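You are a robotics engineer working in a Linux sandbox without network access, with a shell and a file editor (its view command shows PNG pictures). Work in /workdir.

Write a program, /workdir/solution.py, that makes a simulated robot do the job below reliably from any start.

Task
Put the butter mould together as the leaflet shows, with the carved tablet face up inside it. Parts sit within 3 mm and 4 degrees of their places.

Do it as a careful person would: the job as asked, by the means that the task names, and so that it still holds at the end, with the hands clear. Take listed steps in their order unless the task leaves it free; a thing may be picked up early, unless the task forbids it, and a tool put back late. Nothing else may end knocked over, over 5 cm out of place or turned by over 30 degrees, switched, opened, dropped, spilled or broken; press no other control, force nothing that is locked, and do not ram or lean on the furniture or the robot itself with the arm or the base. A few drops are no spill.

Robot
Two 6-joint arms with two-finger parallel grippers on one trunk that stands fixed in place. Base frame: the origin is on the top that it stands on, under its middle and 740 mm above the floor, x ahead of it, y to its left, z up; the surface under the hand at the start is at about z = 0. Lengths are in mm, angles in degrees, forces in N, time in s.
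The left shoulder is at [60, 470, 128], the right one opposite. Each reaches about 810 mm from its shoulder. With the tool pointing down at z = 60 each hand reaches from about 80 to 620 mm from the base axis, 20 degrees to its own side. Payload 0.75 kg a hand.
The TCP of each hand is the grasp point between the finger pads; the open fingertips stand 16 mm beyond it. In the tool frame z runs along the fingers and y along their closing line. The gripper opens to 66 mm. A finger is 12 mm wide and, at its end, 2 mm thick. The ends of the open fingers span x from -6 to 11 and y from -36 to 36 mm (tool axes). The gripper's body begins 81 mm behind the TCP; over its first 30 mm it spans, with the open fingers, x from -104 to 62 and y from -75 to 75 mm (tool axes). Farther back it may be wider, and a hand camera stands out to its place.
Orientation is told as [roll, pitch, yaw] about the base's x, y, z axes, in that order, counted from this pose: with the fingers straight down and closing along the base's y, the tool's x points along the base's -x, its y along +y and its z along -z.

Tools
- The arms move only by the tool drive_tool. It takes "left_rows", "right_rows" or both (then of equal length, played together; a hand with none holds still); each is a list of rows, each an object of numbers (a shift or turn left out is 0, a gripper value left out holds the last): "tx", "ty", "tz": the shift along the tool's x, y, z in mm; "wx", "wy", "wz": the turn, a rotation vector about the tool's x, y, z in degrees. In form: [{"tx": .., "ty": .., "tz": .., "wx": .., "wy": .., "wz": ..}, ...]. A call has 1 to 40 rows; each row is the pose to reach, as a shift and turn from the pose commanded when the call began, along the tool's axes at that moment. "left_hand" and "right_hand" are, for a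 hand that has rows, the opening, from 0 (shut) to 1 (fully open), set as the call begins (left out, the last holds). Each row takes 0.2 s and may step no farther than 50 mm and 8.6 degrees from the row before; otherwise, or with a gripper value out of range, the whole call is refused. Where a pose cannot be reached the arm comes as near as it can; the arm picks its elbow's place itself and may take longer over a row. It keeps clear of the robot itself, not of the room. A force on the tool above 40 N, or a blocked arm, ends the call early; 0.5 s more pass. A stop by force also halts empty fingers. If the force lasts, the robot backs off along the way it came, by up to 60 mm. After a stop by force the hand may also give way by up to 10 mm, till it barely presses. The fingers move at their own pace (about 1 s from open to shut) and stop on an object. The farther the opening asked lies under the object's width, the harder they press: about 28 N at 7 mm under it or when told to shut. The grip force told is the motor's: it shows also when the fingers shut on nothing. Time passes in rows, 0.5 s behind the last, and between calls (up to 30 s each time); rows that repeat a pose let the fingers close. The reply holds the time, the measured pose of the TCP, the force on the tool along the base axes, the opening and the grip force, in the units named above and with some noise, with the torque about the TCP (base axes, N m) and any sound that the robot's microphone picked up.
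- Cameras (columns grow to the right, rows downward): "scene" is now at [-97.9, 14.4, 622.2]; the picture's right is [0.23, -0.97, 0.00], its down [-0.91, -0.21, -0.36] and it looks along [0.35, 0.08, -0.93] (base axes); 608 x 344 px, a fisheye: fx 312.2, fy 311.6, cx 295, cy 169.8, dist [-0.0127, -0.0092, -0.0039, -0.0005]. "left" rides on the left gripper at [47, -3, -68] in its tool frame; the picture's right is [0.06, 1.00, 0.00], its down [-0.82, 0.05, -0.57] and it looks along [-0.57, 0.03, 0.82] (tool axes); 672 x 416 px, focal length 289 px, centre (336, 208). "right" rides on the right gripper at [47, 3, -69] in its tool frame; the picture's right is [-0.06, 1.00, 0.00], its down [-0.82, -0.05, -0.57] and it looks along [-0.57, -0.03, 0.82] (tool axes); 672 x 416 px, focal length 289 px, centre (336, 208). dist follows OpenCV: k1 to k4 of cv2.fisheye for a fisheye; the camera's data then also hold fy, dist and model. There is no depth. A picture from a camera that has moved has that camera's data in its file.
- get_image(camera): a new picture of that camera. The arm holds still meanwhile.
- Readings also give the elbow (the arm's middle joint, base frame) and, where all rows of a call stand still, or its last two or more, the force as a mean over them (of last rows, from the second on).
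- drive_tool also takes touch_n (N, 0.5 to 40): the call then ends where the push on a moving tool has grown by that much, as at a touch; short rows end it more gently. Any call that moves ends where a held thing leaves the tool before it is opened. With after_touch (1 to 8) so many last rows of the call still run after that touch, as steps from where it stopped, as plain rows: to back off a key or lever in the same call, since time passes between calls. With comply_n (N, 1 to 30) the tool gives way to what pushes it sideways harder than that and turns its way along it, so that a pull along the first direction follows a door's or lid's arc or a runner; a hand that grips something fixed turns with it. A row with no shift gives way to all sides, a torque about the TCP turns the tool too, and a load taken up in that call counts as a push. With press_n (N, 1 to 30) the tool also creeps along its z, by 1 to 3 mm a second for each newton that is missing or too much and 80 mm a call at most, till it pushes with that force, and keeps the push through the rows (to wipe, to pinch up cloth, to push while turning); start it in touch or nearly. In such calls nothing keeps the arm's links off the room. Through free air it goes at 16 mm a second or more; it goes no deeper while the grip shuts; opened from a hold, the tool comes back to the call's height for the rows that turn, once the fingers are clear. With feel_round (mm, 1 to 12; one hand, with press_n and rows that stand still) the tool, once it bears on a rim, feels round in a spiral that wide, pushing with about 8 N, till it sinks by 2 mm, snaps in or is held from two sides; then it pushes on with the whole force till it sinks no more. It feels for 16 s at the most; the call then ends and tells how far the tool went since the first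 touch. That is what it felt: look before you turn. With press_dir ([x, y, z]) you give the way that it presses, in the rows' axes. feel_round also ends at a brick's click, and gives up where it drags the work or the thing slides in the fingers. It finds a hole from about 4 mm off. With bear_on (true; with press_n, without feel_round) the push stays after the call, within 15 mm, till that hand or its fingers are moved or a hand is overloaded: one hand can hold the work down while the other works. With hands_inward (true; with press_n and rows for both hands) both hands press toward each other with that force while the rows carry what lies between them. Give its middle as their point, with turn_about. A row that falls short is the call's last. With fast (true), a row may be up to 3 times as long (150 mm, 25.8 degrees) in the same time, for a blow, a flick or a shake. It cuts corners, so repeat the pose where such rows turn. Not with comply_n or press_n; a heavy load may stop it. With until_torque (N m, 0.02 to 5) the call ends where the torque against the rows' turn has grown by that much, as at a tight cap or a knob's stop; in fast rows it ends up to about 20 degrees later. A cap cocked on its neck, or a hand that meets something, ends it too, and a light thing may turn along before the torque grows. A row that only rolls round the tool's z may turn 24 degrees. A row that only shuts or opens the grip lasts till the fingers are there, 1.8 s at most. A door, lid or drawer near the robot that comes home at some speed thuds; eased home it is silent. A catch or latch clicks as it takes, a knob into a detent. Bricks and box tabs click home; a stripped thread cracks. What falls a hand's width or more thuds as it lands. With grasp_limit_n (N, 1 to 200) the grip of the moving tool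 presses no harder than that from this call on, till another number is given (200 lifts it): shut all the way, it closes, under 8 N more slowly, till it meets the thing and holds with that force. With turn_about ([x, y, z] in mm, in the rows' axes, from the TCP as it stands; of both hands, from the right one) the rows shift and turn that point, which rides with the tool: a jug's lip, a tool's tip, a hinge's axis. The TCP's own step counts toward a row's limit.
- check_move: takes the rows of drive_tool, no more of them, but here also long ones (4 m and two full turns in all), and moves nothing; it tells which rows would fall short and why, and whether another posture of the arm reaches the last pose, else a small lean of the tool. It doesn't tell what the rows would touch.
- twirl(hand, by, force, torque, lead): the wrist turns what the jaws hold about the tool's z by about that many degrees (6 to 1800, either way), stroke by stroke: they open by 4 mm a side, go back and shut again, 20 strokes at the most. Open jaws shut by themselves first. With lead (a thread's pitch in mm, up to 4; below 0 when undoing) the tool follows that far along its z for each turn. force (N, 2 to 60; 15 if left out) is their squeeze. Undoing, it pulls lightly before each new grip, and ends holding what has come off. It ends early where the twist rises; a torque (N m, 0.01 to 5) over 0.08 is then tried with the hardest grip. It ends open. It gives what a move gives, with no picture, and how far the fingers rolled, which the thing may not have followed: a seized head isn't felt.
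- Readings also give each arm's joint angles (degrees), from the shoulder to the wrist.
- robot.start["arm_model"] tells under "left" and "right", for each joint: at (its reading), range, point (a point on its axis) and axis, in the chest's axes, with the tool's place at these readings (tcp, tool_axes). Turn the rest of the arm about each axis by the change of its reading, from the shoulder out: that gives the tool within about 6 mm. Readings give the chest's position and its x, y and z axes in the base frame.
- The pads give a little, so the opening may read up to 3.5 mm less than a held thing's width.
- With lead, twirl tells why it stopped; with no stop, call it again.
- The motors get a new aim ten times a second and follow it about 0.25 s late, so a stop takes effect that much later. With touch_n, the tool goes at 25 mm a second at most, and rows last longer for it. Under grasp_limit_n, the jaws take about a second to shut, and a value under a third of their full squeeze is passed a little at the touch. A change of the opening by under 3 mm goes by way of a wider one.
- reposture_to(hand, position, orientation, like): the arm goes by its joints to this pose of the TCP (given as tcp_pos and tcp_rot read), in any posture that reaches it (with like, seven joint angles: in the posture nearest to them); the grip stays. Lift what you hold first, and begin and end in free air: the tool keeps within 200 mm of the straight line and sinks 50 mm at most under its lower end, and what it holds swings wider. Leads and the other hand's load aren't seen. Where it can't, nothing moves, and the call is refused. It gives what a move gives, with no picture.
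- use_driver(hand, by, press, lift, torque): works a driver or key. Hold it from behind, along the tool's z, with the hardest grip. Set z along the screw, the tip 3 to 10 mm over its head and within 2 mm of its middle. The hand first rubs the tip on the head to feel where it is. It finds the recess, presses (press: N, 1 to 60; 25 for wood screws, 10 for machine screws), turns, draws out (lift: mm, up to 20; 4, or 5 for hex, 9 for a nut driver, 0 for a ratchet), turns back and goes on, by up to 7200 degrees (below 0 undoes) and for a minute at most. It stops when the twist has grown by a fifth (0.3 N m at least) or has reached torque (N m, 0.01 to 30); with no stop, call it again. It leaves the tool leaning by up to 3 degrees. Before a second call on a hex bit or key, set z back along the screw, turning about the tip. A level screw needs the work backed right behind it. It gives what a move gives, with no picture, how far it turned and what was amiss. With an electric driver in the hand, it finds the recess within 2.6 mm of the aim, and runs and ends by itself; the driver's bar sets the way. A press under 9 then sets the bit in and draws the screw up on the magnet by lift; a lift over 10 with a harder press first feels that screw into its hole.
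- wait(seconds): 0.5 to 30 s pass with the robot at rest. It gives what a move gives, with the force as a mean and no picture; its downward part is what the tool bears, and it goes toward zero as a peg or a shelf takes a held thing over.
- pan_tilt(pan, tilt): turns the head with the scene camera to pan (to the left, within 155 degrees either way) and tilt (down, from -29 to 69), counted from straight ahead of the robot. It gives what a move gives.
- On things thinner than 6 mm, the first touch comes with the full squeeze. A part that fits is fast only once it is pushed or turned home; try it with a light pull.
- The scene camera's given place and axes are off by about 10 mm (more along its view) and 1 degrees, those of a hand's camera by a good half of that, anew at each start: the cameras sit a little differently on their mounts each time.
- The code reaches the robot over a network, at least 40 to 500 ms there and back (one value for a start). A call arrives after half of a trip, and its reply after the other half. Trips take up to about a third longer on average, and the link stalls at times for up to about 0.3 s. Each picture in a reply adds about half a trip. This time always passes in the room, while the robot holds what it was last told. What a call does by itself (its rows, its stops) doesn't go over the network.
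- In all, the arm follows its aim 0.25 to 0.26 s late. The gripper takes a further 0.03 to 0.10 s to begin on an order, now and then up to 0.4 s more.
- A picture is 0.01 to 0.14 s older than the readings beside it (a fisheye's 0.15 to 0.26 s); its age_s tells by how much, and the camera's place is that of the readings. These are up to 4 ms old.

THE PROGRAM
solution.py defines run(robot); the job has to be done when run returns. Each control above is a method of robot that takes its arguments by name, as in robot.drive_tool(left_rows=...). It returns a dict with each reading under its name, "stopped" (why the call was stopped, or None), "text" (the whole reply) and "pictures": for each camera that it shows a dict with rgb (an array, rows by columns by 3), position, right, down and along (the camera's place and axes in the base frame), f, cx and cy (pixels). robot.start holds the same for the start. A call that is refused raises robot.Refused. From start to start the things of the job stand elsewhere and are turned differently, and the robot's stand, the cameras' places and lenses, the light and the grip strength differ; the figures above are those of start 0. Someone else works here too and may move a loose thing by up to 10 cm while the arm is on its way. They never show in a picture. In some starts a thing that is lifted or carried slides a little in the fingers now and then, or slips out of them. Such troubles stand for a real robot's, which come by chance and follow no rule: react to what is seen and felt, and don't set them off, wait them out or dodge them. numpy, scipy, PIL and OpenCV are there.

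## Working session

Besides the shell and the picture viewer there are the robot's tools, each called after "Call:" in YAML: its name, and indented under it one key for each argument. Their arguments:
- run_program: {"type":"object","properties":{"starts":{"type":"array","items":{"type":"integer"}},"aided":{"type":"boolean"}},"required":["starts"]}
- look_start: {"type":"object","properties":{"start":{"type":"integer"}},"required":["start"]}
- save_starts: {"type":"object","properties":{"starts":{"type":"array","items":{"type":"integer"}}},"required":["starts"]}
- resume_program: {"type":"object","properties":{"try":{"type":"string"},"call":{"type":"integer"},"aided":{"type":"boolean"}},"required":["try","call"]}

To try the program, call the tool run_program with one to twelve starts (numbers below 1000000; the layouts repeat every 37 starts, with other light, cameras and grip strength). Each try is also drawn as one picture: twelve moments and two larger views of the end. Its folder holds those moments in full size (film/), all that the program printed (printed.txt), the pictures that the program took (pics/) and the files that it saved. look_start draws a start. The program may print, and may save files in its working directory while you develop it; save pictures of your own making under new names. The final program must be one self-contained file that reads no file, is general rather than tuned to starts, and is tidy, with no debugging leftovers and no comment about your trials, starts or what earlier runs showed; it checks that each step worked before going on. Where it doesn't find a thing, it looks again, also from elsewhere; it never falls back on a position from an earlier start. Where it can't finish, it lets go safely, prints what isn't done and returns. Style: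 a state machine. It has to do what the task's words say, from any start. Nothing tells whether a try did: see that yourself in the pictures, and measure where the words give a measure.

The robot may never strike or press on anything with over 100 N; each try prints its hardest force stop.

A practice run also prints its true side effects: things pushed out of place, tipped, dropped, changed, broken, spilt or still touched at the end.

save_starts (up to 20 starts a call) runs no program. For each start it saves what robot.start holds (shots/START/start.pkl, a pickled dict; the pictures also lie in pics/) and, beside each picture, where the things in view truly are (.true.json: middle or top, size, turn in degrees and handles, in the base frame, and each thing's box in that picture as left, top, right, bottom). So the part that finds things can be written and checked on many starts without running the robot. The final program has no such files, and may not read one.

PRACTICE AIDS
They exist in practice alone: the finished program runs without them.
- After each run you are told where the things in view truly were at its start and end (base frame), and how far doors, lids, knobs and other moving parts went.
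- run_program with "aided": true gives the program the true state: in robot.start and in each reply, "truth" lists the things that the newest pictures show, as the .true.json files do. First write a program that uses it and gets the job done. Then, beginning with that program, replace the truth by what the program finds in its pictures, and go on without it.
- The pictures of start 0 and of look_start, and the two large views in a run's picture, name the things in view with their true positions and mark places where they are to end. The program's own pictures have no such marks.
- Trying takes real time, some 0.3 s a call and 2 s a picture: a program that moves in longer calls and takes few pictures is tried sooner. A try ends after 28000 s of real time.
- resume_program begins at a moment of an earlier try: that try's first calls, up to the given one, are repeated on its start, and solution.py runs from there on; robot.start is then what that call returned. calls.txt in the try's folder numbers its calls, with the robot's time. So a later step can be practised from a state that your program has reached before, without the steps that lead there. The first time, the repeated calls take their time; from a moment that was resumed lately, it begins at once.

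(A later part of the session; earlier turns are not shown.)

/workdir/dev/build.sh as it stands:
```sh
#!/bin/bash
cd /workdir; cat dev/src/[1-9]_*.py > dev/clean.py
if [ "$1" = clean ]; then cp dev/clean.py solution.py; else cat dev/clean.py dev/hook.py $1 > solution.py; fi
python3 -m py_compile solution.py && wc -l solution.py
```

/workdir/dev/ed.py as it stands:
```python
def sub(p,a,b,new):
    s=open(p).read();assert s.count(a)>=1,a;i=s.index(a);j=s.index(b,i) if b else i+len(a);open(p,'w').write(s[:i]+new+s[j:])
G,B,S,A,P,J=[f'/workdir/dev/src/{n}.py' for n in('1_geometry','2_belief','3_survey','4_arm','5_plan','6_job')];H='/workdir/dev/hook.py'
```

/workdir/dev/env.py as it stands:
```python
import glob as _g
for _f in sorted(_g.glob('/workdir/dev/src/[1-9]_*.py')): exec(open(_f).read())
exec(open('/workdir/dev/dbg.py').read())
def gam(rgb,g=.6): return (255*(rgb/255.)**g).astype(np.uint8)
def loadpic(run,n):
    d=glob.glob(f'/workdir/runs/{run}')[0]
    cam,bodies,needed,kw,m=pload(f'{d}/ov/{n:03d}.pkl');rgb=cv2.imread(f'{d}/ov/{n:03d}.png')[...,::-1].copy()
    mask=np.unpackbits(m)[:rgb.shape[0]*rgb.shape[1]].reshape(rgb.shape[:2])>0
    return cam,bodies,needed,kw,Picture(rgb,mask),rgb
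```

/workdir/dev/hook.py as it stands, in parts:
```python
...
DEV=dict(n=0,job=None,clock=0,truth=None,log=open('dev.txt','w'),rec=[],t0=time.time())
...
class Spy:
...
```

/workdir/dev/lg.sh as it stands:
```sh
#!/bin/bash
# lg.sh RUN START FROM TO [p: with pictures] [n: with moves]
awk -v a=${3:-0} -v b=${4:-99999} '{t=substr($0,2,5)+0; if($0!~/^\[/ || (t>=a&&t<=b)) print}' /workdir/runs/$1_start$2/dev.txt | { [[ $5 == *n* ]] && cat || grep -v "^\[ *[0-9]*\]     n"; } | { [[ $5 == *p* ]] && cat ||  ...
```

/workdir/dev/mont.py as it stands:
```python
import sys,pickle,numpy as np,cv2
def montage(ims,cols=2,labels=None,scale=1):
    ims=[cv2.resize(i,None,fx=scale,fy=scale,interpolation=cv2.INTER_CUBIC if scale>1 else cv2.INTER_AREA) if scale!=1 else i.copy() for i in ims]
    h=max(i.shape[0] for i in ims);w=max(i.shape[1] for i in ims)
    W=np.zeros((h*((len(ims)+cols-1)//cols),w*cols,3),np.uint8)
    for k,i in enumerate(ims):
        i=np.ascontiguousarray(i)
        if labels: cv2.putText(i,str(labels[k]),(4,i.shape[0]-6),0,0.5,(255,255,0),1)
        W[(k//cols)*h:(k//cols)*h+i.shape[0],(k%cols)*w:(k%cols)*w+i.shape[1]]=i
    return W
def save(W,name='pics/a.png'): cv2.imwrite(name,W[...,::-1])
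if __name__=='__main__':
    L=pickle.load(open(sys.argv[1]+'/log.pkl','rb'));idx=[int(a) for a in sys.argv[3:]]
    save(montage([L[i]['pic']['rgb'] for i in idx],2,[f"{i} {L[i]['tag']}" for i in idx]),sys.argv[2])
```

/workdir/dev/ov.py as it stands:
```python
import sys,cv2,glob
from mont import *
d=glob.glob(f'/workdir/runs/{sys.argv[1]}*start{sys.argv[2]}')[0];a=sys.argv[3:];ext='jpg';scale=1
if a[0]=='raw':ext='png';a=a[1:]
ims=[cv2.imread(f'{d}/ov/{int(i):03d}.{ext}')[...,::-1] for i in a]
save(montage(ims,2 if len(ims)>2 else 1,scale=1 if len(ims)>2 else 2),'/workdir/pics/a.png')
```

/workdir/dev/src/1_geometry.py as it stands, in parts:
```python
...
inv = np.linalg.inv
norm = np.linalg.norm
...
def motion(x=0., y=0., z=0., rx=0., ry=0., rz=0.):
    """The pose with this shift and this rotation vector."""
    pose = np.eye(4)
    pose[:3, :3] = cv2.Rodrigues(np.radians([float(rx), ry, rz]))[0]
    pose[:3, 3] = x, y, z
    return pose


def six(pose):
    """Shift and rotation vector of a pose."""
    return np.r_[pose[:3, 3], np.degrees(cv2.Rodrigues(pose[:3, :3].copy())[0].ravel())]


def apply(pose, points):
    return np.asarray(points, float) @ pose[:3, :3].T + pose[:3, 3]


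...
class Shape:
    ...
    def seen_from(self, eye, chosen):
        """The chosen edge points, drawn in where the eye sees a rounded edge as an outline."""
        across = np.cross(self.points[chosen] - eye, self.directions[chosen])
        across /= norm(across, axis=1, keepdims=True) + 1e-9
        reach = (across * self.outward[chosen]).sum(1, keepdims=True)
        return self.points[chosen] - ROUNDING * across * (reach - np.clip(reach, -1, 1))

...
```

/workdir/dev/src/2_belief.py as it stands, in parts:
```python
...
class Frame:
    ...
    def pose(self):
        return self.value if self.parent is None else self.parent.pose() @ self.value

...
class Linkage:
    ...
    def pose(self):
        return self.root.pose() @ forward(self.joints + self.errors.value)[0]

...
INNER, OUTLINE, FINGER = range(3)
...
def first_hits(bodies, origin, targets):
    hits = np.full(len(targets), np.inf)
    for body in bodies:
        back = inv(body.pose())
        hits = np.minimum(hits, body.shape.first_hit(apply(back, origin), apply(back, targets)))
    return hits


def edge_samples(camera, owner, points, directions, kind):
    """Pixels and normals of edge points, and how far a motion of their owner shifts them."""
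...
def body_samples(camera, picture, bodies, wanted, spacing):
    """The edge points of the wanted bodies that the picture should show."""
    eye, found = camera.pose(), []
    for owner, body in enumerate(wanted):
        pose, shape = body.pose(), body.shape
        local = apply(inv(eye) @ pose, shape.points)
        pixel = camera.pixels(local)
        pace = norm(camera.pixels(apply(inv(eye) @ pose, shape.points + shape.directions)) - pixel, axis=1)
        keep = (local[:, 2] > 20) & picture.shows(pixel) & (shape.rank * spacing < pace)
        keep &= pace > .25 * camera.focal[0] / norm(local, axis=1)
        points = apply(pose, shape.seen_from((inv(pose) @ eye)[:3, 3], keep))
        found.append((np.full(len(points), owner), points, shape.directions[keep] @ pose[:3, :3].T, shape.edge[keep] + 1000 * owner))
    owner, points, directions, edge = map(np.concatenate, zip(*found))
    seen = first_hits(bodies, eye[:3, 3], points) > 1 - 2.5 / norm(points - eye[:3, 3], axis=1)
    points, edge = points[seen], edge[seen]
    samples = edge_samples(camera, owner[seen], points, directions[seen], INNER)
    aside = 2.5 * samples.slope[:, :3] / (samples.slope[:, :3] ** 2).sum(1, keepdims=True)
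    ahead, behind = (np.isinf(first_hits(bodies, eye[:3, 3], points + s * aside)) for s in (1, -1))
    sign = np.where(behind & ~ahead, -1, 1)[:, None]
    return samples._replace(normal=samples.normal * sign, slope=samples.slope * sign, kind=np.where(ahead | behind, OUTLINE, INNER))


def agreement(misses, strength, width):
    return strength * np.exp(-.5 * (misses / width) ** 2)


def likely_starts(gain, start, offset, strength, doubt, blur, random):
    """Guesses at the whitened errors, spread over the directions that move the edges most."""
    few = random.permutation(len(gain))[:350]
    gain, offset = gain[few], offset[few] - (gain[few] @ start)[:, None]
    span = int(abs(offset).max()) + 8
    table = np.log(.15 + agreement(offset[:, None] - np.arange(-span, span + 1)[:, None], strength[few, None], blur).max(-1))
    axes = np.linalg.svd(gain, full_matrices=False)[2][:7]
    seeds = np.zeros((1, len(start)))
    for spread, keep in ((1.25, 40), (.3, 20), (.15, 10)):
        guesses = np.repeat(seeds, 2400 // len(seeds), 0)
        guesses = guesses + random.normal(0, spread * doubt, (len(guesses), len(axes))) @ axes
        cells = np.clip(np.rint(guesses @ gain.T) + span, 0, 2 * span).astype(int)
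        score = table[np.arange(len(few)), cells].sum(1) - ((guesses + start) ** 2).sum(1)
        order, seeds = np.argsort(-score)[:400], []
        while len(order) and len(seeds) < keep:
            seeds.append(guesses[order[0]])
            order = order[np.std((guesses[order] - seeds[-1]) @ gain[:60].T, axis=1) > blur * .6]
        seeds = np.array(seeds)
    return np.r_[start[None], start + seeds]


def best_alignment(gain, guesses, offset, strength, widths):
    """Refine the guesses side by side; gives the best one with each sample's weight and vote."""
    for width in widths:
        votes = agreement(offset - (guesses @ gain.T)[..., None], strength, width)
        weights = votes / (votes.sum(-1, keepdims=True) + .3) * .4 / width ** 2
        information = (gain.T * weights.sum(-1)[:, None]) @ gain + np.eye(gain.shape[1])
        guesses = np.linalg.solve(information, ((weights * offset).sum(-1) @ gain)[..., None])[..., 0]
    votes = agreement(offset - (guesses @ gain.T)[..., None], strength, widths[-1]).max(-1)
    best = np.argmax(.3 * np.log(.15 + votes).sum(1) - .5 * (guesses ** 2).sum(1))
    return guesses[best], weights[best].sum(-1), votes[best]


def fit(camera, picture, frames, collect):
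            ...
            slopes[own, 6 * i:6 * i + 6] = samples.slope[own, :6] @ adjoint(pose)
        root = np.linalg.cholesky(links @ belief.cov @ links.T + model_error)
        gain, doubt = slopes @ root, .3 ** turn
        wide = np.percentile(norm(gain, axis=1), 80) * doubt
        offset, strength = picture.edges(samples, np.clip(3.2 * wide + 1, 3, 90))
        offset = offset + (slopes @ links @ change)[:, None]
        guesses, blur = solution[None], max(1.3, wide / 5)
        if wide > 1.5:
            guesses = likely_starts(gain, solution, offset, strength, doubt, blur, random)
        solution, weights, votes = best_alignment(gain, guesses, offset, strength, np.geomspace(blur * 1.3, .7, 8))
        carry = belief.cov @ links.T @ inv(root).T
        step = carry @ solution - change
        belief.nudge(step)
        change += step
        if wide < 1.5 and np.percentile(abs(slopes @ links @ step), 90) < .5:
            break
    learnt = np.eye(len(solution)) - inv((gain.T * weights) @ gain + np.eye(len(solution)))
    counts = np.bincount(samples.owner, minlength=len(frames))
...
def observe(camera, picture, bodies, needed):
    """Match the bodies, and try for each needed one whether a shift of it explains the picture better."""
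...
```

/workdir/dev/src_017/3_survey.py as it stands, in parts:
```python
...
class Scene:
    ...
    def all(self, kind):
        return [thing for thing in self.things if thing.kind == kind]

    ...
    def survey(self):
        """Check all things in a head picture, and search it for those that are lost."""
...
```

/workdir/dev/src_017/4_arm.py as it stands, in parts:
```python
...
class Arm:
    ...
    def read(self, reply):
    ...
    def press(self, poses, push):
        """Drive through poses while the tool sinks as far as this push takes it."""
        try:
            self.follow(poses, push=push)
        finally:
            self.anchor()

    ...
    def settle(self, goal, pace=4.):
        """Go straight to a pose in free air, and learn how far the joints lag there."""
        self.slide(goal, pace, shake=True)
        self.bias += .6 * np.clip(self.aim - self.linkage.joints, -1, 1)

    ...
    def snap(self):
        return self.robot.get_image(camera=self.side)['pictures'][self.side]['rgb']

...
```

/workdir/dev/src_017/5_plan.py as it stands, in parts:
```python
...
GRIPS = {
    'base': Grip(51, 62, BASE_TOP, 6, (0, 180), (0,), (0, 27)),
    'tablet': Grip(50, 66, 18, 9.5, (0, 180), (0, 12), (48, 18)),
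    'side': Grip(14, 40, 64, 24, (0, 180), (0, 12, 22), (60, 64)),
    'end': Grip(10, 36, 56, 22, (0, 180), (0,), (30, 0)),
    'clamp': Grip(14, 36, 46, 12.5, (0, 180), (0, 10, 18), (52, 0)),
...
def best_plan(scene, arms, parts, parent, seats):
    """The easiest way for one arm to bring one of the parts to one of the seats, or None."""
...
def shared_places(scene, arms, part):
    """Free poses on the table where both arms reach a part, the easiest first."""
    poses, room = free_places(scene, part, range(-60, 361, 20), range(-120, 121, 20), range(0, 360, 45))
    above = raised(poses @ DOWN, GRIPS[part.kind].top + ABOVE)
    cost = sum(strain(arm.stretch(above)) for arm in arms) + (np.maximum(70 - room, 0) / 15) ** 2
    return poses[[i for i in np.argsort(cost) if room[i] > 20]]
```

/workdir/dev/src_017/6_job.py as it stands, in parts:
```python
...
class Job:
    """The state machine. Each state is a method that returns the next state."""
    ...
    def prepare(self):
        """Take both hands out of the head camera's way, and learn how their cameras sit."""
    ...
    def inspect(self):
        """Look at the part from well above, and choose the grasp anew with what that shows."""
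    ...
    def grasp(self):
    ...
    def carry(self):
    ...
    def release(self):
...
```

```bash
cd /workdir; cat > /tmp/e.py <<'EOF'
exec(open('/workdir/dev/ed.py').read())
sub(B,"        points = apply(pose, shape.seen_from((inv(pose)","def agreement",'''        found.append((np.full(keep.sum(), owner), apply(pose, shape.points[keep]), apply(pose, shape.seen_from((inv(pose) @ eye)[:3, 3], keep)),
                      shape.directions[keep] @ pose[:3, :3].T, shape.edge[keep] + 1000 * owner))
    owner, sharp, points, directions, edge = map(np.concatenate, zip(*found))
    seen = first_hits(bodies, eye[:3, 3], sharp) > 1 - .5 / norm(sharp - eye[:3, 3], axis=1)
    samples = edge_samples(camera, owner[seen], points[seen], directions[seen], INNER)
    aside = 2.5 * samples.slope[:, :3] / (samples.slope[:, :3] ** 2).sum(1, keepdims=True)
    ahead, behind = (np.isinf(first_hits(bodies, eye[:3, 3], sharp[seen] + s * aside)) for s in (1, -1))
    sign = np.where(behind & ~ahead, -1, 1)[:, None]
    _, line, lengths = np.unique(edge[seen], return_inverse=True, return_counts=True)
    return samples._replace(normal=samples.normal * sign, slope=samples.slope * sign, weight=2 / (1 + lengths[line] / 10),
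                            kind=np.where(ahead | behind, OUTLINE, INNER))


''')
sub(B,"def likely_starts(gain, start, offset, strength, doubt, blur, random):",None,"def likely_starts(gain, start, offset, strength, worth, doubt, blur, random):")
sub(B,"    axes = np.linalg.svd(gain, full",None,"    table *= worth[few, None] / worth[few].mean()\n    axes = np.linalg.svd(gain, full")
sub(B,"def best_alignment(gain, guesses, offset, strength, widths):",None,"def best_alignment(gain, guesses, offset, strength, worth, widths):")
sub(B,"+ .3) * .4 / width ** 2",None,"+ .3) * .4 * worth[:, None] / width ** 2")
sub(B,".3 * np.log(.15 + votes).sum(1)",None,".4 * np.log(.15 + votes) @ worth")
sub(B,"likely_starts(gain, solution, offset, strength, doubt",None,"likely_starts(gain, solution, offset, strength, samples.weight, doubt")
sub(B,"best_alignment(gain, guesses, offset, strength, np.geom",None,"best_alignment(gain, guesses, offset, strength, samples.weight, np.geom")
EOF
python3 /tmp/e.py; cat dev/dbg.py; dev/lg.sh 017 8 560 760 p | tail -50
```

```text
import sys,pickle,json,time,glob
sys.path.insert(0,'/workdir/dev')
from mont import montage,save
np.set_printoptions(linewidth=200,suppress=True,precision=2)
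def draw(camera,picture,bodies,rgb,scale=1,spacing=3.5,text=None):
    im=cv2.resize(rgb,None,fx=scale,fy=scale,interpolation=cv2.INTER_CUBIC) if scale!=1 else rgb.copy()
    if bodies:
        s=body_samples(camera,picture,bodies,bodies,spacing)
        for (u,v),k,o in zip(s.pixel,s.kind,s.owner): cv2.circle(im,(int(round((u*scale-.5)*16)),int(round((v*scale-.5)*16))),7,(255,0,255) if k else [(0,255,255),(0,80,255),(0,255,0)][o%3],-1,cv2.LINE_AA,4)
    e=cv2.resize(picture.mask.astype(np.uint8),None,fx=scale,fy=scale,interpolation=cv2.INTER_NEAREST);im[(e-cv2.erode(e,np.ones((3,3))))>0]=(255,255,0)
    if text: cv2.putText(im,text,(4,im.shape[0]-22),0,0.45,(255,255,255),1)
    return im
NAMES={'butter mould base':'base','carved tablet':'tablet','grooved side':'side','end board':'end','wooden clamp':'clamp','butter rammer':'rammer','side holder':'side holder','end holder':'end holder','leaflet':'leaflet'}
def truth_pose(t): return motion(t['centre'][0],t['centre'][1],t['foot_top_z'][0],rz=t['yaw']+(90 if t['name'] in('wooden clamp','leaflet') else 0))
def truth_err(kind,pose,tr):
    c=[truth_pose(t) for t in tr if NAMES[t['name']]==kind]
    if not c: return np.full(4,np.nan)
    if kind=='leaflet':c=[T@motion(x=-96) for T in c]
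    T=min(c,key=lambda T:norm(T[:3,3]-pose[:3,3]));return np.r_[pose[:3,3]-T[:3,3],(heading(pose[:,0])-heading(T[:,0])+90)%180-90]
import io
def pdump(obj,path):
    G=globals()
    class P(pickle.Pickler):
        def persistent_id(s,o):
            if isinstance(o,type) and G.get(o.__name__) is o and o.__module__==G['Belief'].__module__: return 'c:'+o.__name__
            if isinstance(o,G['Shape']): return 's:'+[k for k,v in G['SHAPES'].items() if v is o][0]
            if type(o).__name__=='Spy': return 'robot'
            if type(o).__name__=='Picture': return 'none'
    with open(path,'wb') as f:P(f).dump(obj)
def pload(path,robot=None):
    G=globals()
    class U(pickle.Unpickler):
        def persistent_load(s,i): return robot if i=='robot' else None if i=='none' else G[i[2:]] if i[0]=='c' else G['SHAPES'][i[2:]]
    return U(open(path,'rb')).load()
[ 577] pic 61 call 235 (1.5s) *base:252/0.87 sh:30/1.00 eh:84/0.96 tabl:99/0.99 side:441/0.92 side:79/0.95 *end:94/0.94 [ 0.7 -0. -0.1 -0. -0.9 0. ] [-0.3 -0.2 0. -0. 0. -0. ]
[ 577] touch [ 2.4 -1.5 42.2 -0.5 -1.5 -0.4] [41.4 41.3 43. 42.9] true (50.0, 13)
[ 592] pic 62 call 239 (1.5s) *base:254/0.89 sh:34/1.00 eh:76/0.95 tabl:83/0.99 side:450/0.92 side:94/0.94 *end:93/0.95 [ 0.5 -0. -0.2 -0. -0.7 -0. ] [-0.2 -0.2 0.1 -0. 0. 0. ]
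[ 592] touch [ 1.7 -1.5 42. -0.6 -1.4 -0.3] [41.4 41.2 42.8 42.7] true (50.0, 13)
[ 592] ENTER end False looks 3 true (50.0, 13) [ 1.7 -1.5 42. -0.6 -1.4 -0.3] hand [ -4. 0.6 14. -0.5 -10.2 1. ] (-1, -1)
[ 600] pic 63 call 242 (2.8s) *base:249/0.42 sh:109/1.00 eh:156/0.99 tabl:96/0.66 side:400/0.76 side:74/0.22 end:23/0.91 *end:93/0.92 [-0.1 0.1 -0.1 0. 0. 0.1] [ 0.1 6.4 -0.3 -0.1 -0.1 0.1]
[ 608] pic 64 call 245 (2.4s) *base:254/0.41 sh:111/0.99 eh:153/0.97 tabl:106/0.79 side:423/0.74 side:111/0.14 end:15/0.93 *end:93/0.94 [-0.3 0. -0.2 0. 0.3 0. ] [-0.3 -0.4 0.1 -0.1 0. -0.1]
[ 616] pic 65 call 248 (2.1s) *base:253/0.42 sh:113/0.99 eh:155/0.98 tabl:105/0.77 side:425/0.72 side:113/0.16 end:17/1.00 *end:93/0.96 [-0.2 0. -0.1 -0. 0.2 0. ] [-0. 0. -0.1 0. -0. -0. ]
[ 636] pic 66 call 255 (0.6s) *base:257/0.96 sh:36/1.00 eh:71/0.96 tabl:80/0.99 side:469/0.91 side:119/0.97 *end:92/0.95 [ 2. -0.1 -0.3 -0. -3.1 -0.2] [ 0.1 -5.7 0.2 -0. -0. 0. ]
[ 636] touch [-1. -0.3 39.8 -0.5 -3.9 -0.8] [37.8 37.7 41.9 41.8] true (49.0, 14)
[ 650] pic 67 call 259 (1.0s) *base:259/0.98 sh:49/1.00 eh:56/0.95 tabl:78/0.99 side:457/0.93 side:98/0.96 *end:93/0.91 [ 0.3 -0. 0. -0. -0. -0. ] [-0.2 -0.3 -0.1 0.1 0.1 -0.1]
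[ 650] touch [ 0.5 -1.4 41.8 -0.8 -0.8 0.1] [41.4 41.3 42.3 42.1] true (51.0, 12)
[ 665] pic 68 call 263 (1.0s) *base:260/0.97 sh:48/0.98 eh:59/0.95 tabl:79/0.99 side:456/0.94 side:98/0.95 *end:97/0.90 [ 0.5 0. -0.2 0. -0.7 -0. ] [ 0.2 0. 0.1 0.1 0. -0. ]
[ 665] touch [ 1.4 -1.4 41.5 -0.5 -1.6 -0.3] [40.7 40.6 42.4 42.3] true (51.0, 12)
[ 665] ENTER end False looks 3 true (51.0, 12) [ 1.4 -1.4 41.5 -0.5 -1.6 -0.3] hand [-4.8 0.6 14.8 -0.6 -7. 1. ] (1, -1)
[ 672] pic 69 call 266 (1.8s) *base:244/0.88 sh:88/1.00 eh:185/0.98 tabl:97/0.99 side:417/0.90 side:101/0.95 end:55/0.96 *end:98/0.92 [ 0. 0.1 -0.1 0. -0. 0.1] [-0.1 -0. -0.2 0.1 -0. -0.1]
[ 679] pic 70 call 269 (1.8s) *base:237/0.91 sh:81/0.99 eh:190/0.98 tabl:95/0.98 side:412/0.88 side:96/0.95 end:72/0.89 *end:98/0.91 [ 0. 0. -0. 0. 0. 0.] [-0. -0.3 0. -0. 0. 0.1]
[ 700] pic 71 call 276 (1.1s) *base:263/0.98 sh:47/1.00 eh:59/0.95 tabl:81/1.00 side:459/0.93 side:107/0.94 *end:97/0.92 [ 2.1 -0.1 0.7 -0.1 -2.6 0. ] [-0.2 0.2 -0. 0. 0. 0. ]
[ 700] touch [ 3.2 -0.9 42.4 -0.3 -3.3 -0.2] [40.7 40.6 44.2 44.1] true (51.0, 12)
[ 715] pic 72 call 280 (1.1s) *base:271/0.99 sh:63/1.00 eh:41/0.98 tabl:84/0.98 side:452/0.90 side:121/0.94 *end:96/0.86 [-0.1 -0.1 -0.4 -0. -0. -0.1] [ 0.2 0.3 0.1 0. -0. 0. ]
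[ 715] touch [ 0.8 -1. 43.1 -0.5 -0.6 -0.4] [42.8 42.7 43.4 43.3] true (52.0, 10)
[ 730] pic 73 call 284 (0.8s) *base:271/0.99 sh:64/0.97 eh:41/1.00 tabl:84/0.98 side:439/0.89 side:115/0.97 *end:96/0.86 [-0.1 0. -0.5 0. -0.2 -0. ] [-0. -0.1 -0.1 0. 0. -0. ]
[ 730] touch [ 0.9 -1. 42.3 -0.2 -1. -0.3] [41.8 41.7 42.9 42.8] true (51.0, 11)
[ 730] ENTER end False looks 3 true (51.0, 11) [ 0.9 -1. 42.3 -0.2 -1. -0.3] hand [-5.2 0.7 15.1 -0.6 -4.2 1. ] (-1, -1)
[ 736] pic 74 call 287 (2.6s) *base:285/0.67 sh:157/0.99 eh:115/1.00 tabl:122/0.57 side:439/0.08 side:138/0.93 end:14/0.93 *end:96/0.96 [ 0. 0.1 -0.1 0.1 -0.3 0.1] [-0. -0.4 -0. 0. 0. -0.1]
[ 736] RECOVER call 287 left end w 8.8 Missing(<<run_path>.Body object at 0x7f4c4c710440>) base
[ 736] RETREAT call 287 left end w 8.8
[ 742] SURVEY call 288
[ 751] HEAD 75 call 291 (0.3s) base:247/0.96 sh:325/0.98 eh:155/0.95 ramm:96/0.89 tabl:35/0.91 clam:76/0.89 clam:89/0.96 side:175/0.34 side:143/0.90 end:46/0.91 end:66/0.14
[ 751] HEAD 76 call 291 (0.3s) base:247/0.96 sh:325/0.98 eh:155/0.95 ramm:96/0.90 tabl:35/0.94 clam:76/0.89 clam:89/0.96 side:175/0.34 side:143/0.89 end:46/0.91 end:66/0.15
[ 751] CHOOSE call 291
[ 751] plan left end cost 1.0 grasp [ -2. 1. 65. 19. 1. -178.] at [306. 581. 188.] seat [ 54. 0. 27. 0. 0. -90.]
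[ 751] CARRY call 291 left end w 8.8
```

```bash
cd /workdir; dev/lg.sh 017 8 430 560 p | tail -40; python3 dev/ov.py 017 8 52 54 56 61
```

```text
[ 434] pic 52 call 190 (0.7s) *base:211/0.97 sh:124/0.98 eh:136/0.99 tabl:164/0.98 side:281/0.98 side:178/0.96 end:13/0.31 *end:81/0.90 [-0. -0. 0. 0. 0.1 -0.1] [-0.2 0.3 0.1 0. 0.1 0. ]
[ 454] pic 53 call 198 (1.3s) *base:200/0.97 sh:12/1.00 tabl:53/1.00 side:311/0.93 side:84/0.94 *end:74/0.74 [-1.5 0. 0.4 0.1 1.4 -0.2] [ 0.5 0.6 -0.2 0.2 0.1 0.1]
[ 454] touch [-0.4 -0.4 -1.6 0.1 0.7 -1. ] [-1.3 -1.3 -2. -2. ] true (0.0, 1)
[ 454] ENTER end True looks 1 true (0.0, 1) [-0.4 -0.4 -1.6 0.1 0.7 -1. ] hand [-1.7 0.5 9.2 -0.5 -2.8 1. ] (-1, -1)
[ 463] pic 54 call 201 (2.4s) *base:271/0.97 sh:194/0.99 eh:69/1.00 tabl:82/1.00 side:349/0.88 side:196/0.92 *end:84/0.90 [-2.8 0. -1.8 0. 2.7 0.2] [-0.2 -0.6 -0.2 -0.3 -0. -0.1]
[ 471] pic 55 call 204 (0.6s) *base:232/0.97 sh:143/0.99 eh:106/0.99 tabl:75/0.99 side:296/0.96 side:159/0.91 *end:84/0.93 [-0.1 0. -0.2 -0. 0.2 0.1] [-0.3 0.1 0.2 -0. -0. -0.1]
[ 490] pic 56 call 210 (1.2s) *base:263/0.98 sh:59/1.00 eh:47/0.94 tabl:118/1.00 side:433/0.90 side:126/0.94 *end:76/0.87 [-3.4 0. -1.4 0.1 3.9 -0. ] [-0.1 0.1 0.3 0.1 0. 0.1]
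[ 490] touch [-1. -1.5 48.1 -1.1 2.5 -0.3] [49.5 49.3 46.9 46.7] true (54.0, 5)
[ 512] pic 57 call 216 (1.0s) *base:253/0.94 sh:39/1.00 eh:70/0.96 tabl:116/0.99 side:445/0.91 side:105/0.94 *end:77/0.88 [-1.7 -0. -1.2 0. 1.6 -0.2] [ 0.2 -0.5 -0.1 0. -0. -0. ]
[ 512] touch [-0.5 -0.4 44.7 -0.5 0.9 -0.5] [45.2 45.2 44.2 44.2] true (52.0, 9)
[ 527] pic 58 call 220 (2.3s) *base:248/0.87 sh:31/1.00 eh:87/0.97 tabl:108/0.99 side:435/0.91 side:65/0.95 *end:78/0.94 [-0.9 -0. -0.6 -0. 1. -0.1] [-0.1 0.4 0.2 0. 0. -0. ]
[ 527] touch [ 2.6 -1.1 43.3 -0.3 -0.2 -0.2] [43.2 43.2 43.5 43.4] true (51.0, 12)
[ 527] ENTER end False looks 3 true (51.0, 12) [ 2.6 -1.1 43.3 -0.3 -0.2 -0.2] hand [ -3.5 0.6 13.5 -0.4 -12.2 1.1] (1, -1)
[ 535] pic 59 call 223 (0.9s) *base:231/0.95 sh:54/1.00 eh:213/0.98 tabl:81/0.98 side:392/0.91 side:68/0.91 end:106/0.87 *end:95/0.93 [ 0.2 0. 0. 0. -0.2 0.1] [-0.2 0.3 0.3 -0. -0. -0.1]
[ 555] pic 60 call 229 (1.8s) *base:248/0.88 sh:27/1.00 eh:80/0.95 tabl:69/0.99 side:434/0.89 side:99/0.96 *end:95/0.93 [-0. -0.1 -0.2 -0.1 -0.1 -0. ] [ 0.2 -0. -0.2 -0. -0.1 0.1]
[ 555] touch [ 0.8 -4.6 43.9 -1.1 -1.1 -0.9] [43.4 43.2 44.6 44.4] true (52.0, 12)
```

View /workdir/pics/a.png

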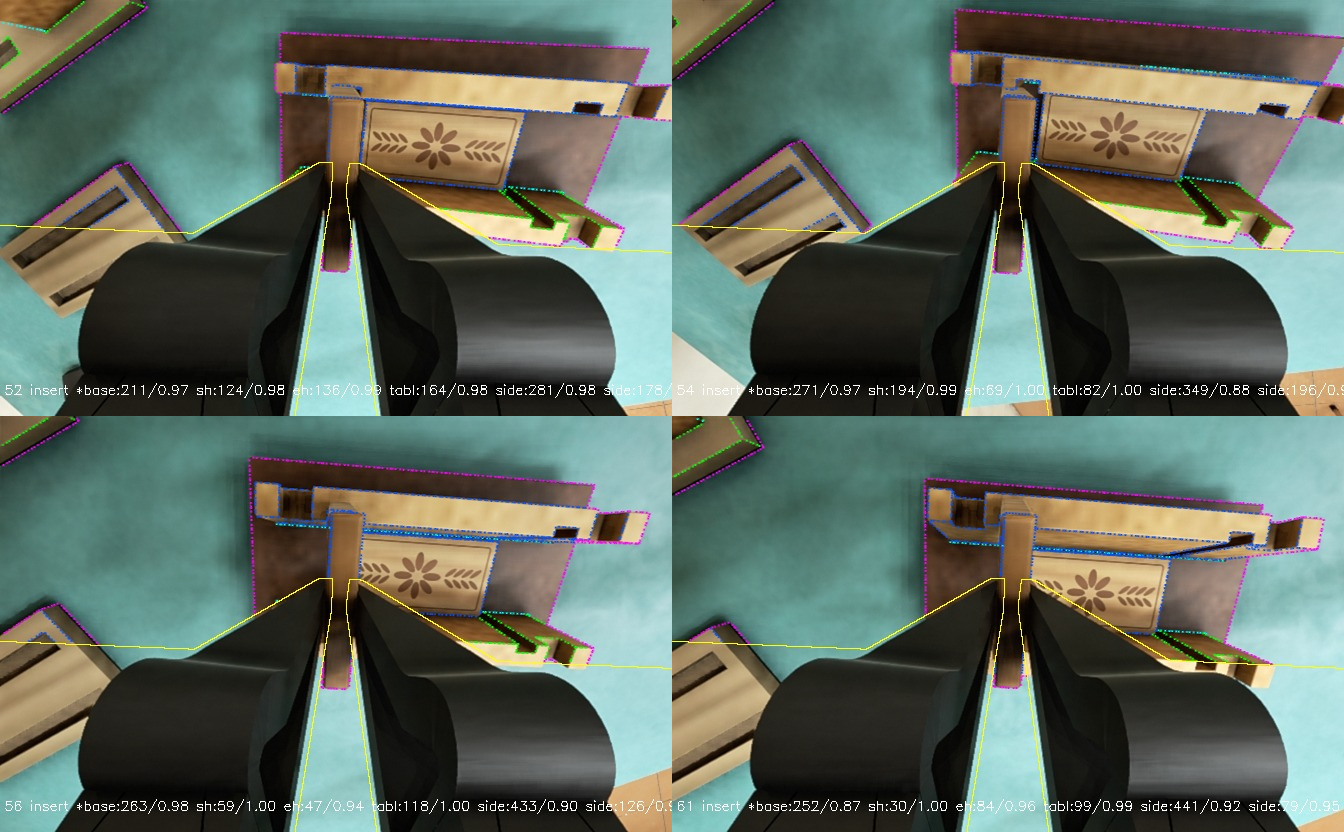

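```bash
cd /workdir; for s in 3 6 7 8 10 11; do echo == $s; grep "ENTER \(end\|rammer\|clamp\)" runs/017_start$s/dev.txt | sed 's/  */ /g' | cut -c1-170; done
cat > /tmp/t.py <<'EOF'
exec(open('/workdir/dev/env.py').read())
for run,ns in (('017_start8',(48,49,50,51,52,53,54,55,56,57,58)),('017_start10',range(48,55))):
  for n in ns:
    cam,bodies,needed,kw,pic,rgb=loadpic(run,n)
    if not needed: continue
    p=needed[0];v0=p.value.copy()
    t=time.process_time();s=observe(cam,pic,bodies,needed)
    print(run,n,p.kind,f'{time.process_time()-t:.1f}s',' '.join(f"{b.kind[:4]}:{v.count}/{v.share:.2f}" for b,v in s.items() if v.count),six(inv(v0)@p.value).round(1),np.sqrt(np.diag(cam.belief.cov)[p.index]).round(1))
EOF
python3 /tmp/t.py
```

```text
== 3
== 6
[ 378] ENTER end True looks 1 true (0.0, 1) [ 0.7 -0.6 0.3 -0.5 1. -0.5] hand [ 0.1 0. 2.6 0.1 -3.7 -0.1] (-1, -1)
[ 423] ENTER end True looks 1 true (0.0, 0) [ 0.1 -0.7 0.8 -0.7 -2.2 -0.5] hand [ 0.1 0.1 1.7 0.1 -2.2 -0.1] (1, -1)
[ 505] ENTER end True looks 2 true (0.0, 0) [ 0.6 -0.1 -0.3 -0.2 -1.4 -0.4] hand [ 1.2 -0. -0.9 -0.3 -4.3 -0.1] (-1, 1)
[ 554] ENTER end True looks 2 true (0.0, 0) [ 1.1 0.2 0.6 0.2 -2.3 -0.5] hand [ 1.9 -0.2 -2.7 -0.4 -2.2 -0.2] (1, 1)
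[ 633] ENTER clamp True looks 1 true (0.0, 1) [-1. -0.1 -0.9 -0.7 0.2 -0. ] hand [ 0.1 -0.5 0.5 -0.5 0.9 0.1] (-1, -1)
[ 659] ENTER clamp True looks 1 true (0.0, 1) [-0.3 -1.6 -0.8 -1.1 0. -0.2] hand [ 0.2 -0.5 0.3 -0.5 0.6 0. ] (1, -1)
[ 742] ENTER clamp True looks 2 true (1.0, 2) [-1.4 -0.1 -0.1 -0.2 0.9 -0.5] hand [ -0.1 -0.4 -1.5 -0.1 -12.7 0.2] (-1, 1)
[ 776] ENTER clamp True looks 1 true (0.0, 0) [-1.4 -0.5 -1. -0.1 -1. -0.4] hand [ 0.3 -0.3 -1.7 -0.2 -12.1 0.2] (1, 1)
[ 907] ENTER rammer False looks 3 true (14.0, 24) [ 1.7 -6.9 26. -0.7 -3.5 0. ] hand [ 1.1 -1.7 -18.1 -4.7 -14. -0.5] (1, 1)
[ 990] ENTER rammer False looks 3 true (2.0, 2) [ 1.1 3.3 5.7 -0.4 -0.1 -0.2] hand [ 10.8 -0.6 -8.5 -5.2 -30.3 2.2] (1, -1)
[ 1053] ENTER rammer False looks 3 true (12.0, 20) [-2.4 0. 19.2 -0.4 1.5 -0.1] hand [ 6.8 1.1 -17.4 3.1 -34.8 1.2] (-1, 1)
[ 1100] ENTER rammer True looks 1 true (0.0, 0) [-1.1 -0.3 0.4 -0.2 0.4 0.2] hand [ 9.2 0.3 -9.2 0.2 -54.5 2.8] (-1, -1)
== 7
== 8
[ 454] ENTER end True looks 1 true (0.0, 1) [-0.4 -0.4 -1.6 0.1 0.7 -1. ] hand [-1.7 0.5 9.2 -0.5 -2.8 1. ] (-1, -1)
[ 527] ENTER end False looks 3 true (51.0, 12) [ 2.6 -1.1 43.3 -0.3 -0.2 -0.2] hand [ -3.5 0.6 13.5 -0.4 -12.2 1.1] (1, -1)
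[ 592] ENTER end False looks 3 true (50.0, 13) [ 1.7 -1.5 42. -0.6 -1.4 -0.3] hand [ -4. 0.6 14. -0.5 -10.2 1. ] (-1, -1)
[ 665] ENTER end False looks 3 true (51.0, 12) [ 1.4 -1.4 41.5 -0.5 -1.6 -0.3] hand [-4.8 0.6 14.8 -0.6 -7. 1. ] (1, -1)
[ 730] ENTER end False looks 3 true (51.0, 11) [ 0.9 -1. 42.3 -0.2 -1. -0.3] hand [-5.2 0.7 15.1 -0.6 -4.2 1. ] (-1, -1)
== 10
[ 462] ENTER end True looks 3 true (4.0, 8) [ 1.3 -0.8 -7. -0.2 1.7 -0.3] hand [ 3.3 0.1 6.8 0.1 -8.7 -0.2] (1, 1)
[ 541] ENTER end True looks 2 true (13.0, 17) [-2.4 -2.2 -2.6 -0.4 0.2 -0.1] hand [ 3.9 0.2 18.9 -0.3 -5.7 -1.1] (-1, 1)
[ 726] ENTER end True looks 1 true (0.0, 1) [ 0.3 -0.8 -0.1 -0.4 0.1 -0. ] hand [-1.1 -0. -1.8 0.2 0.5 -0.2] (1, -1)
== 11
[ 409] ENTER end True looks 1 true (0.0, 0) [-1.1 0.3 -0.9 0.5 0. -1.2] hand [ 0.2 -0. -0.8 -0.2 -0.7 0.2] (1, -1)
[ 443] ENTER end True looks 1 true (1.0, 1) [-1.1 -0.6 0.3 -0.3 1.3 -0.6] hand [ 0.4 0.1 -1.2 0.1 -0.5 0. ] (-1, -1)
[ 519] ENTER end True looks 1 true (0.0, 0) [ 0.4 0.3 1.2 0.1 0.3 -0.1] hand [ 0.5 0.1 -0.7 0.1 1. 0.2] (1, 1)
[ 558] ENTER end True looks 1 true (0.0, 0) [ 0.4 0.2 1. 0.1 -0.1 -0. ] hand [ 0.6 0.1 -1.1 0.2 1.2 0.2] (-1, 1)
[ 640] ENTER clamp True looks 2 true (0.0, 1) [ 2.3 0.3 -1.4 -0.1 0.5 0. ] hand [ -1.1 -0.1 0.2 0.2 -10.1 0. ] (-1, 1)
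[ 705] ENTER clamp True looks 2 true (0.0, 1) [ 0.3 -0.5 -2.9 -0.3 3. 0.2] hand [-1.9 -0. 1.7 0.2 -8.7 0.4] (1, 1)
[ 767] ENTER clamp True looks 1 true (0.0, 0) [ 0.9 0.3 -0.6 0.1 -0. -0.1] hand [ 0.6 -0.1 -0.2 -0.2 -0.8 -0. ] (-1, -1)
[ 789] ENTER clamp True looks 1 true (0.0, 0) [ 1.3 0.1 -0.8 0.2 -0. -0.5] hand [ 0.6 -0.1 -0.3 -0.4 -0.9 -0. ] (1, -1)
[ 926] ENTER rammer False looks 3 true (13.0, 22) [ 0.5 -8.6 24.1 -0.1 0.5 -0.3] hand [ -0.2 -0.3 -15.7 -0.4 34. -0.2] (1, 1)
[ 981] ENTER rammer False looks 1 true (15.0, 37) [-1.7 1.2 24.8 2.2 -0.8 -1.3] hand [ 4.8 -0.5 -18. -2.7 23.4 0.1] (-1, 1)
017_start8 48 end 1.5s base:256/0.96 side:144/0.99 end :42/0.98 tabl:56/0.96 side:294/0.97 side:186/0.97 end:83/0.86 [-0.2 -0.  -0.2  0.   0.1  0.2] [0.3 0.6 0.4 0.6 0.3 0.2]
017_start8 49 end 1.5s base:208/0.98 side:119/0.99 end :104/0.98 tabl:88/0.99 side:279/0.99 side:169/0.95 end:83/0.89 [ 0.  -0.   0.3 -0.   0.   0. ] [0.3 0.6 0.3 0.6 0.2 0.2]
017_start8 50 end 0.6s base:212/0.96 side:123/0.98 end :87/1.00 tabl:130/0.99 side:299/0.98 side:179/0.95 end:82/0.85 [-0.2 -0.1  0.3 -0.1  0.2  0. ] [0.3 0.5 0.3 0.5 0.2 0.2]
017_start8 51 end 1.1s base:211/0.97 side:115/0.99 end :105/0.97 tabl:103/0.99 side:288/0.97 side:183/0.94 end:105/0.84 [-1.4 -0.8 -7.2 -0.5  1.  -0.9] [0.3 0.3 0.4 0.3 0.3 0.2]
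017_start8 52 end 1.2s base:211/0.97 side:123/0.98 end :136/0.99 tabl:160/0.98 side:281/0.98 side:180/0.96 end:13/0.85 end:81/0.91 [-0.  -0.   0.4  0.   0.1 -0.1] [0.3 0.2 0.3 0.2 0.3 0.2]
017_start8 53 end 2.1s base:197/0.97 side:13/0.92 tabl:53/1.00 side:309/0.95 side:84/0.94 end:64/0.78 [ 2.8  0.6 -2.6  1.2 -7.   1. ] [3.  0.4 1.5 0.4 3.4 0.3]
017_start8 54 end 3.6s base:273/0.97 side:194/1.00 end :69/0.99 tabl:83/0.99 side:353/0.71 side:192/0.93 end:84/0.86 [-2.7 -0.  -1.4 -0.   2.6  0.1] [0.3 0.3 0.3 0.3 0.3 0.2]
017_start8 55 end 1.1s base:234/0.96 side:143/0.99 end :106/0.99 tabl:74/0.99 side:298/0.97 side:158/0.94 end:84/0.92 [-0.1  0.   0.2 -0.   0.1  0.1] [0.3 0.3 0.3 0.3 0.3 0.2]
017_start8 56 end 2.0s base:265/0.98 side:60/1.00 end :47/0.94 tabl:118/1.00 side:434/0.90 side:126/0.96 end:80/0.84 [-2.5 -0.  -0.4  0.   3.   0. ] [1.4 0.4 0.7 0.4 1.5 0.2]
017_start8 57 end 1.6s base:254/0.95 side:39/1.00 end :71/0.94 tabl:116/1.00 side:448/0.92 side:105/0.95 end:77/0.86 [-1.3 -0.  -0.3  0.   1.3 -0.1] [1.6 0.5 0.8 0.5 1.8 0.2]
017_start8 58 end 3.4s base:250/0.90 side:31/1.00 end :88/0.97 tabl:109/0.99 side:439/0.92 side:63/0.95 end:78/0.91 [-0.9 -0.   0.1 -0.   0.9 -0. ] [1.7 0.5 0.7 0.5 1.9 0.2]
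017_start10 48 end 0.2s end :165/0.99 ramm:19/0.79 end:110/0.97 [-0.3  0.   0.1 -0.   0.5  0. ] [0.9 0.6 0.6 0.6 0.8 0.2]
017_start10 49 end 1.2s base:98/0.93 tabl:58/1.00 side:275/0.96 side:220/0.94 end:88/0.88 [ 1.9 -0.2  3.3 -0.1 -1.8 -0.1] [0.3 0.4 0.3 0.5 0.2 0.2]
017_start10 50 end 0.6s base:71/0.93 tabl:99/1.00 side:231/0.98 side:258/0.93 end:88/0.94 [ 0.3 -0.1  0.5 -0.2 -0.1  0.1] [0.2 0.4 0.3 0.4 0.2 0.2]
017_start10 51 end 0.4s base:73/0.92 tabl:100/1.00 side:197/0.96 side:262/0.95 end:88/0.95 [ 0.1 -0.1  0.4 -0.2  0.1  0. ] [0.2 0.4 0.3 0.4 0.2 0.2]
017_start10 52 end 7.4s base:119/0.40 ramm:18/0.94 tabl:66/1.00 side:287/0.13 side:55/0.47 end:78/0.79 [-6.  -0.3  0.8 -0.7  8.6  0.6] [1.  1.  0.6 1.1 1.  0.2]
017_start10 53 end 3.7s base:58/0.90 ramm:27/0.89 tabl:109/1.00 side:221/0.41 side:63/0.51 end:84/0.80 [-2.1 -0.   1.5  0.   5.8  0. ] [0.3 1.  0.3 1.1 0.2 0.2]
017_start10 54 end 4.1s base:171/0.77 ramm:33/1.00 tabl:227/0.96 side:332/0.72 side:73/0.59 end:84/0.89 [-0.   0.1 -0.2  0.2  1.6  0.3] [1.6 1.1 0.8 1.1 1.7 0.2]
```

```bash
cd /workdir; cat > dev/x3.py <<'EOF'
def run(robot):
    try:
        job=DEV['job']=Job(Spy(robot));job.prepare();job.survey();job.sited=True
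        ends=job.scene.all('end')
        for depth,part in zip((22,35),ends):
            GRIPS['end']=GRIPS['end']._replace(depth=depth,shifts=(0,))
            for place in shared_places(job.scene,job.arms,part)[:60]:
                job.plan=best_plan(job.scene,job.arms,[part],None,[place])
                if job.plan:break
            job.inspect();job.grasp();job.carry();arm=job.plan.arm
            def tl():
                arm.snap();t=min([t for t in DEV['truth'] if NAMES[t['name']]=='end'],key=lambda t:norm(np.subtract(t['centre'],part.pose()[:3,3])));return t['tilt']
            goal=job.plan.seat@motion(30.5,0,2,ry=9)@motion(x=-30.5)@inv(part.value)
            arm.settle(goal);out=[tl()]
            for f in (1.5,2.5,3.5,5,7,10):
                arm.press([arm.pose()]*14,f);out.append((f,tl(),round(arm.pose()[2,3],1)))
            print(depth,arm.opening,out)
            job.release();job.survey()
    except Exception: print(traceback.format_exc()[-600:])
EOF
dev/build.sh dev/x3.py
```

```text
1714 solution.py
```

Call:
run_program:
  starts: [0,11]
  aided: true

```text
start 0: the program ran to its end; ended at 185 s after 94 calls; force stops 0; side effects: none; picture: runs/018_start0/film.png
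truly, at the start (base frame, mm): butter mould base middle [297.0, 110.0, 14.0], turned -104.0 degrees; carved tablet middle [380.0, -363.0, 9.0], turned 150.0 degrees; grooved side middle [114.0, 252.0, 38.0], turned -90.0 degrees; end board middle [452.0, 433.0, 34.0], turned -127.0 degrees; wooden clamp middle [141.0, 74.0, 23.0], turned 169.0 degrees; grooved side middle [170.0, 252.0, 38.0], turned -90.0 degrees; end board middle [395.0, 356.0, 34.0], turned -127.0 degrees; wooden clamp middle [201.0, -287.0, 23.0], turned -108.0 degrees; butter rammer middle [206.0, -155.0, 32.0], turned 164.0 degrees; leaflet middle [576.0, -22.0, 133.0], turned -91.0 degrees; end holder middle [423.0, 394.0, 8.0], turned -127.0 degrees; side holder middle [142.0, 252.0, 8.0], turned -90.0 degrees
truly, at the end (base frame, mm): butter mould base middle [297.0, 110.0, 14.0], turned -104.0 degrees; carved tablet middle [380.0, -363.0, 9.0], turned 150.0 degrees; grooved side middle [114.0, 252.0, 38.0], turned -90.0 degrees; end board middle [266.0, -65.0, 28.0], turned 180.0 degrees; wooden clamp middle [141.0, 74.0, 23.0], turned 169.0 degrees; grooved side middle [170.0, 252.0, 38.0], turned -90.0 degrees; end board middle [138.0, -66.0, 28.0], turned 179.0 degrees; wooden clamp middle [201.0, -287.0, 23.0], turned -108.0 degrees; butter rammer middle [206.0, -155.0, 32.0], turned 164.0 degrees; end holder middle [420.0, 397.0, 8.0], turned -127.0 degrees; side holder middle [142.0, 252.0, 8.0], turned -90.0 degrees
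22 9.2 [10, (1.5, 9, np.float64(55.9)), (2.5, 9, np.float64(55.7)), (3.5, 8, np.float64(55.3)), (5, 7, np.float64(54.7)), (7, 2, np.float64(52.1)), (10, 0, np.float64(50.8))]
35 8.9 [9, (1.5, 9, np.float64(39.5)), (2.5, 9, np.float64(39.5)), (3.5, 8, np.float64(39.4)), (5, 8, np.float64(39.0)), (7, 4, np.float64(37.4)), (10, 0, np.float64(35.0))]

start 11: the program ran to its end; ended at 163 s after 93 calls; force stops 0; side effects: none; picture: runs/018_start11/film.png
truly, at the start (base frame, mm): butter mould base middle [309.0, -63.0, 14.0], turned -131.0 degrees; carved tablet middle [218.0, -399.0, 9.0], turned -141.0 degrees; grooved side middle [63.0, 184.0, 38.0], turned -52.0 degrees; end board middle [323.0, 314.0, 34.0], turned -119.0 degrees; wooden clamp middle [371.0, -296.0, 23.0], turned -25.0 degrees; grooved side middle [107.0, 219.0, 38.0], turned -52.0 degrees; end board middle [276.0, 230.0, 34.0], turned -119.0 degrees; wooden clamp middle [388.0, -465.0, 23.0], turned 121.0 degrees; butter rammer middle [-2.0, -137.0, 32.0], turned 122.0 degrees; end holder middle [299.0, 272.0, 8.0], turned -119.0 degrees; side holder middle [85.0, 201.0, 8.0], turned -52.0 degrees; leaflet middle [576.0, -126.0, 133.0], turned -87.0 degrees
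truly, at the end (base frame, mm): butter mould base middle [309.0, -63.0, 14.0], turned -131.0 degrees; carved tablet middle [218.0, -399.0, 9.0], turned -141.0 degrees; grooved side middle [63.0, 184.0, 38.0], turned -52.0 degrees; end board middle [208.0, 27.0, 28.0], turned 135.0 degrees; wooden clamp middle [371.0, -296.0, 23.0], turned -25.0 degrees; grooved side middle [107.0, 219.0, 38.0], turned -52.0 degrees; end board middle [147.0, -34.0, 28.0], turned -90.0 degrees; wooden clamp middle [388.0, -465.0, 23.0], turned 121.0 degrees; butter rammer middle [-2.0, -137.0, 32.0], turned 122.0 degrees; end holder middle [298.0, 273.0, 8.0], turned -119.0 degrees
22 9.1 [9, (1.5, 10, np.float64(53.7)), (2.5, 11, np.float64(54.3)), (3.5, 11, np.float64(54.5)), (5, 11, np.float64(54.1)), (7, 9, np.float64(52.8)), (10, 3, np.float64(49.5))]
35 8.9 [8, (1.5, 8, np.float64(39.0)), (2.5, 8, np.float64(38.8)), (3.5, 8, np.float64(38.8)), (5, 7, np.float64(38.3)), (7, 7, np.float64(38.3)), (10, 0, np.float64(34.4))]
```

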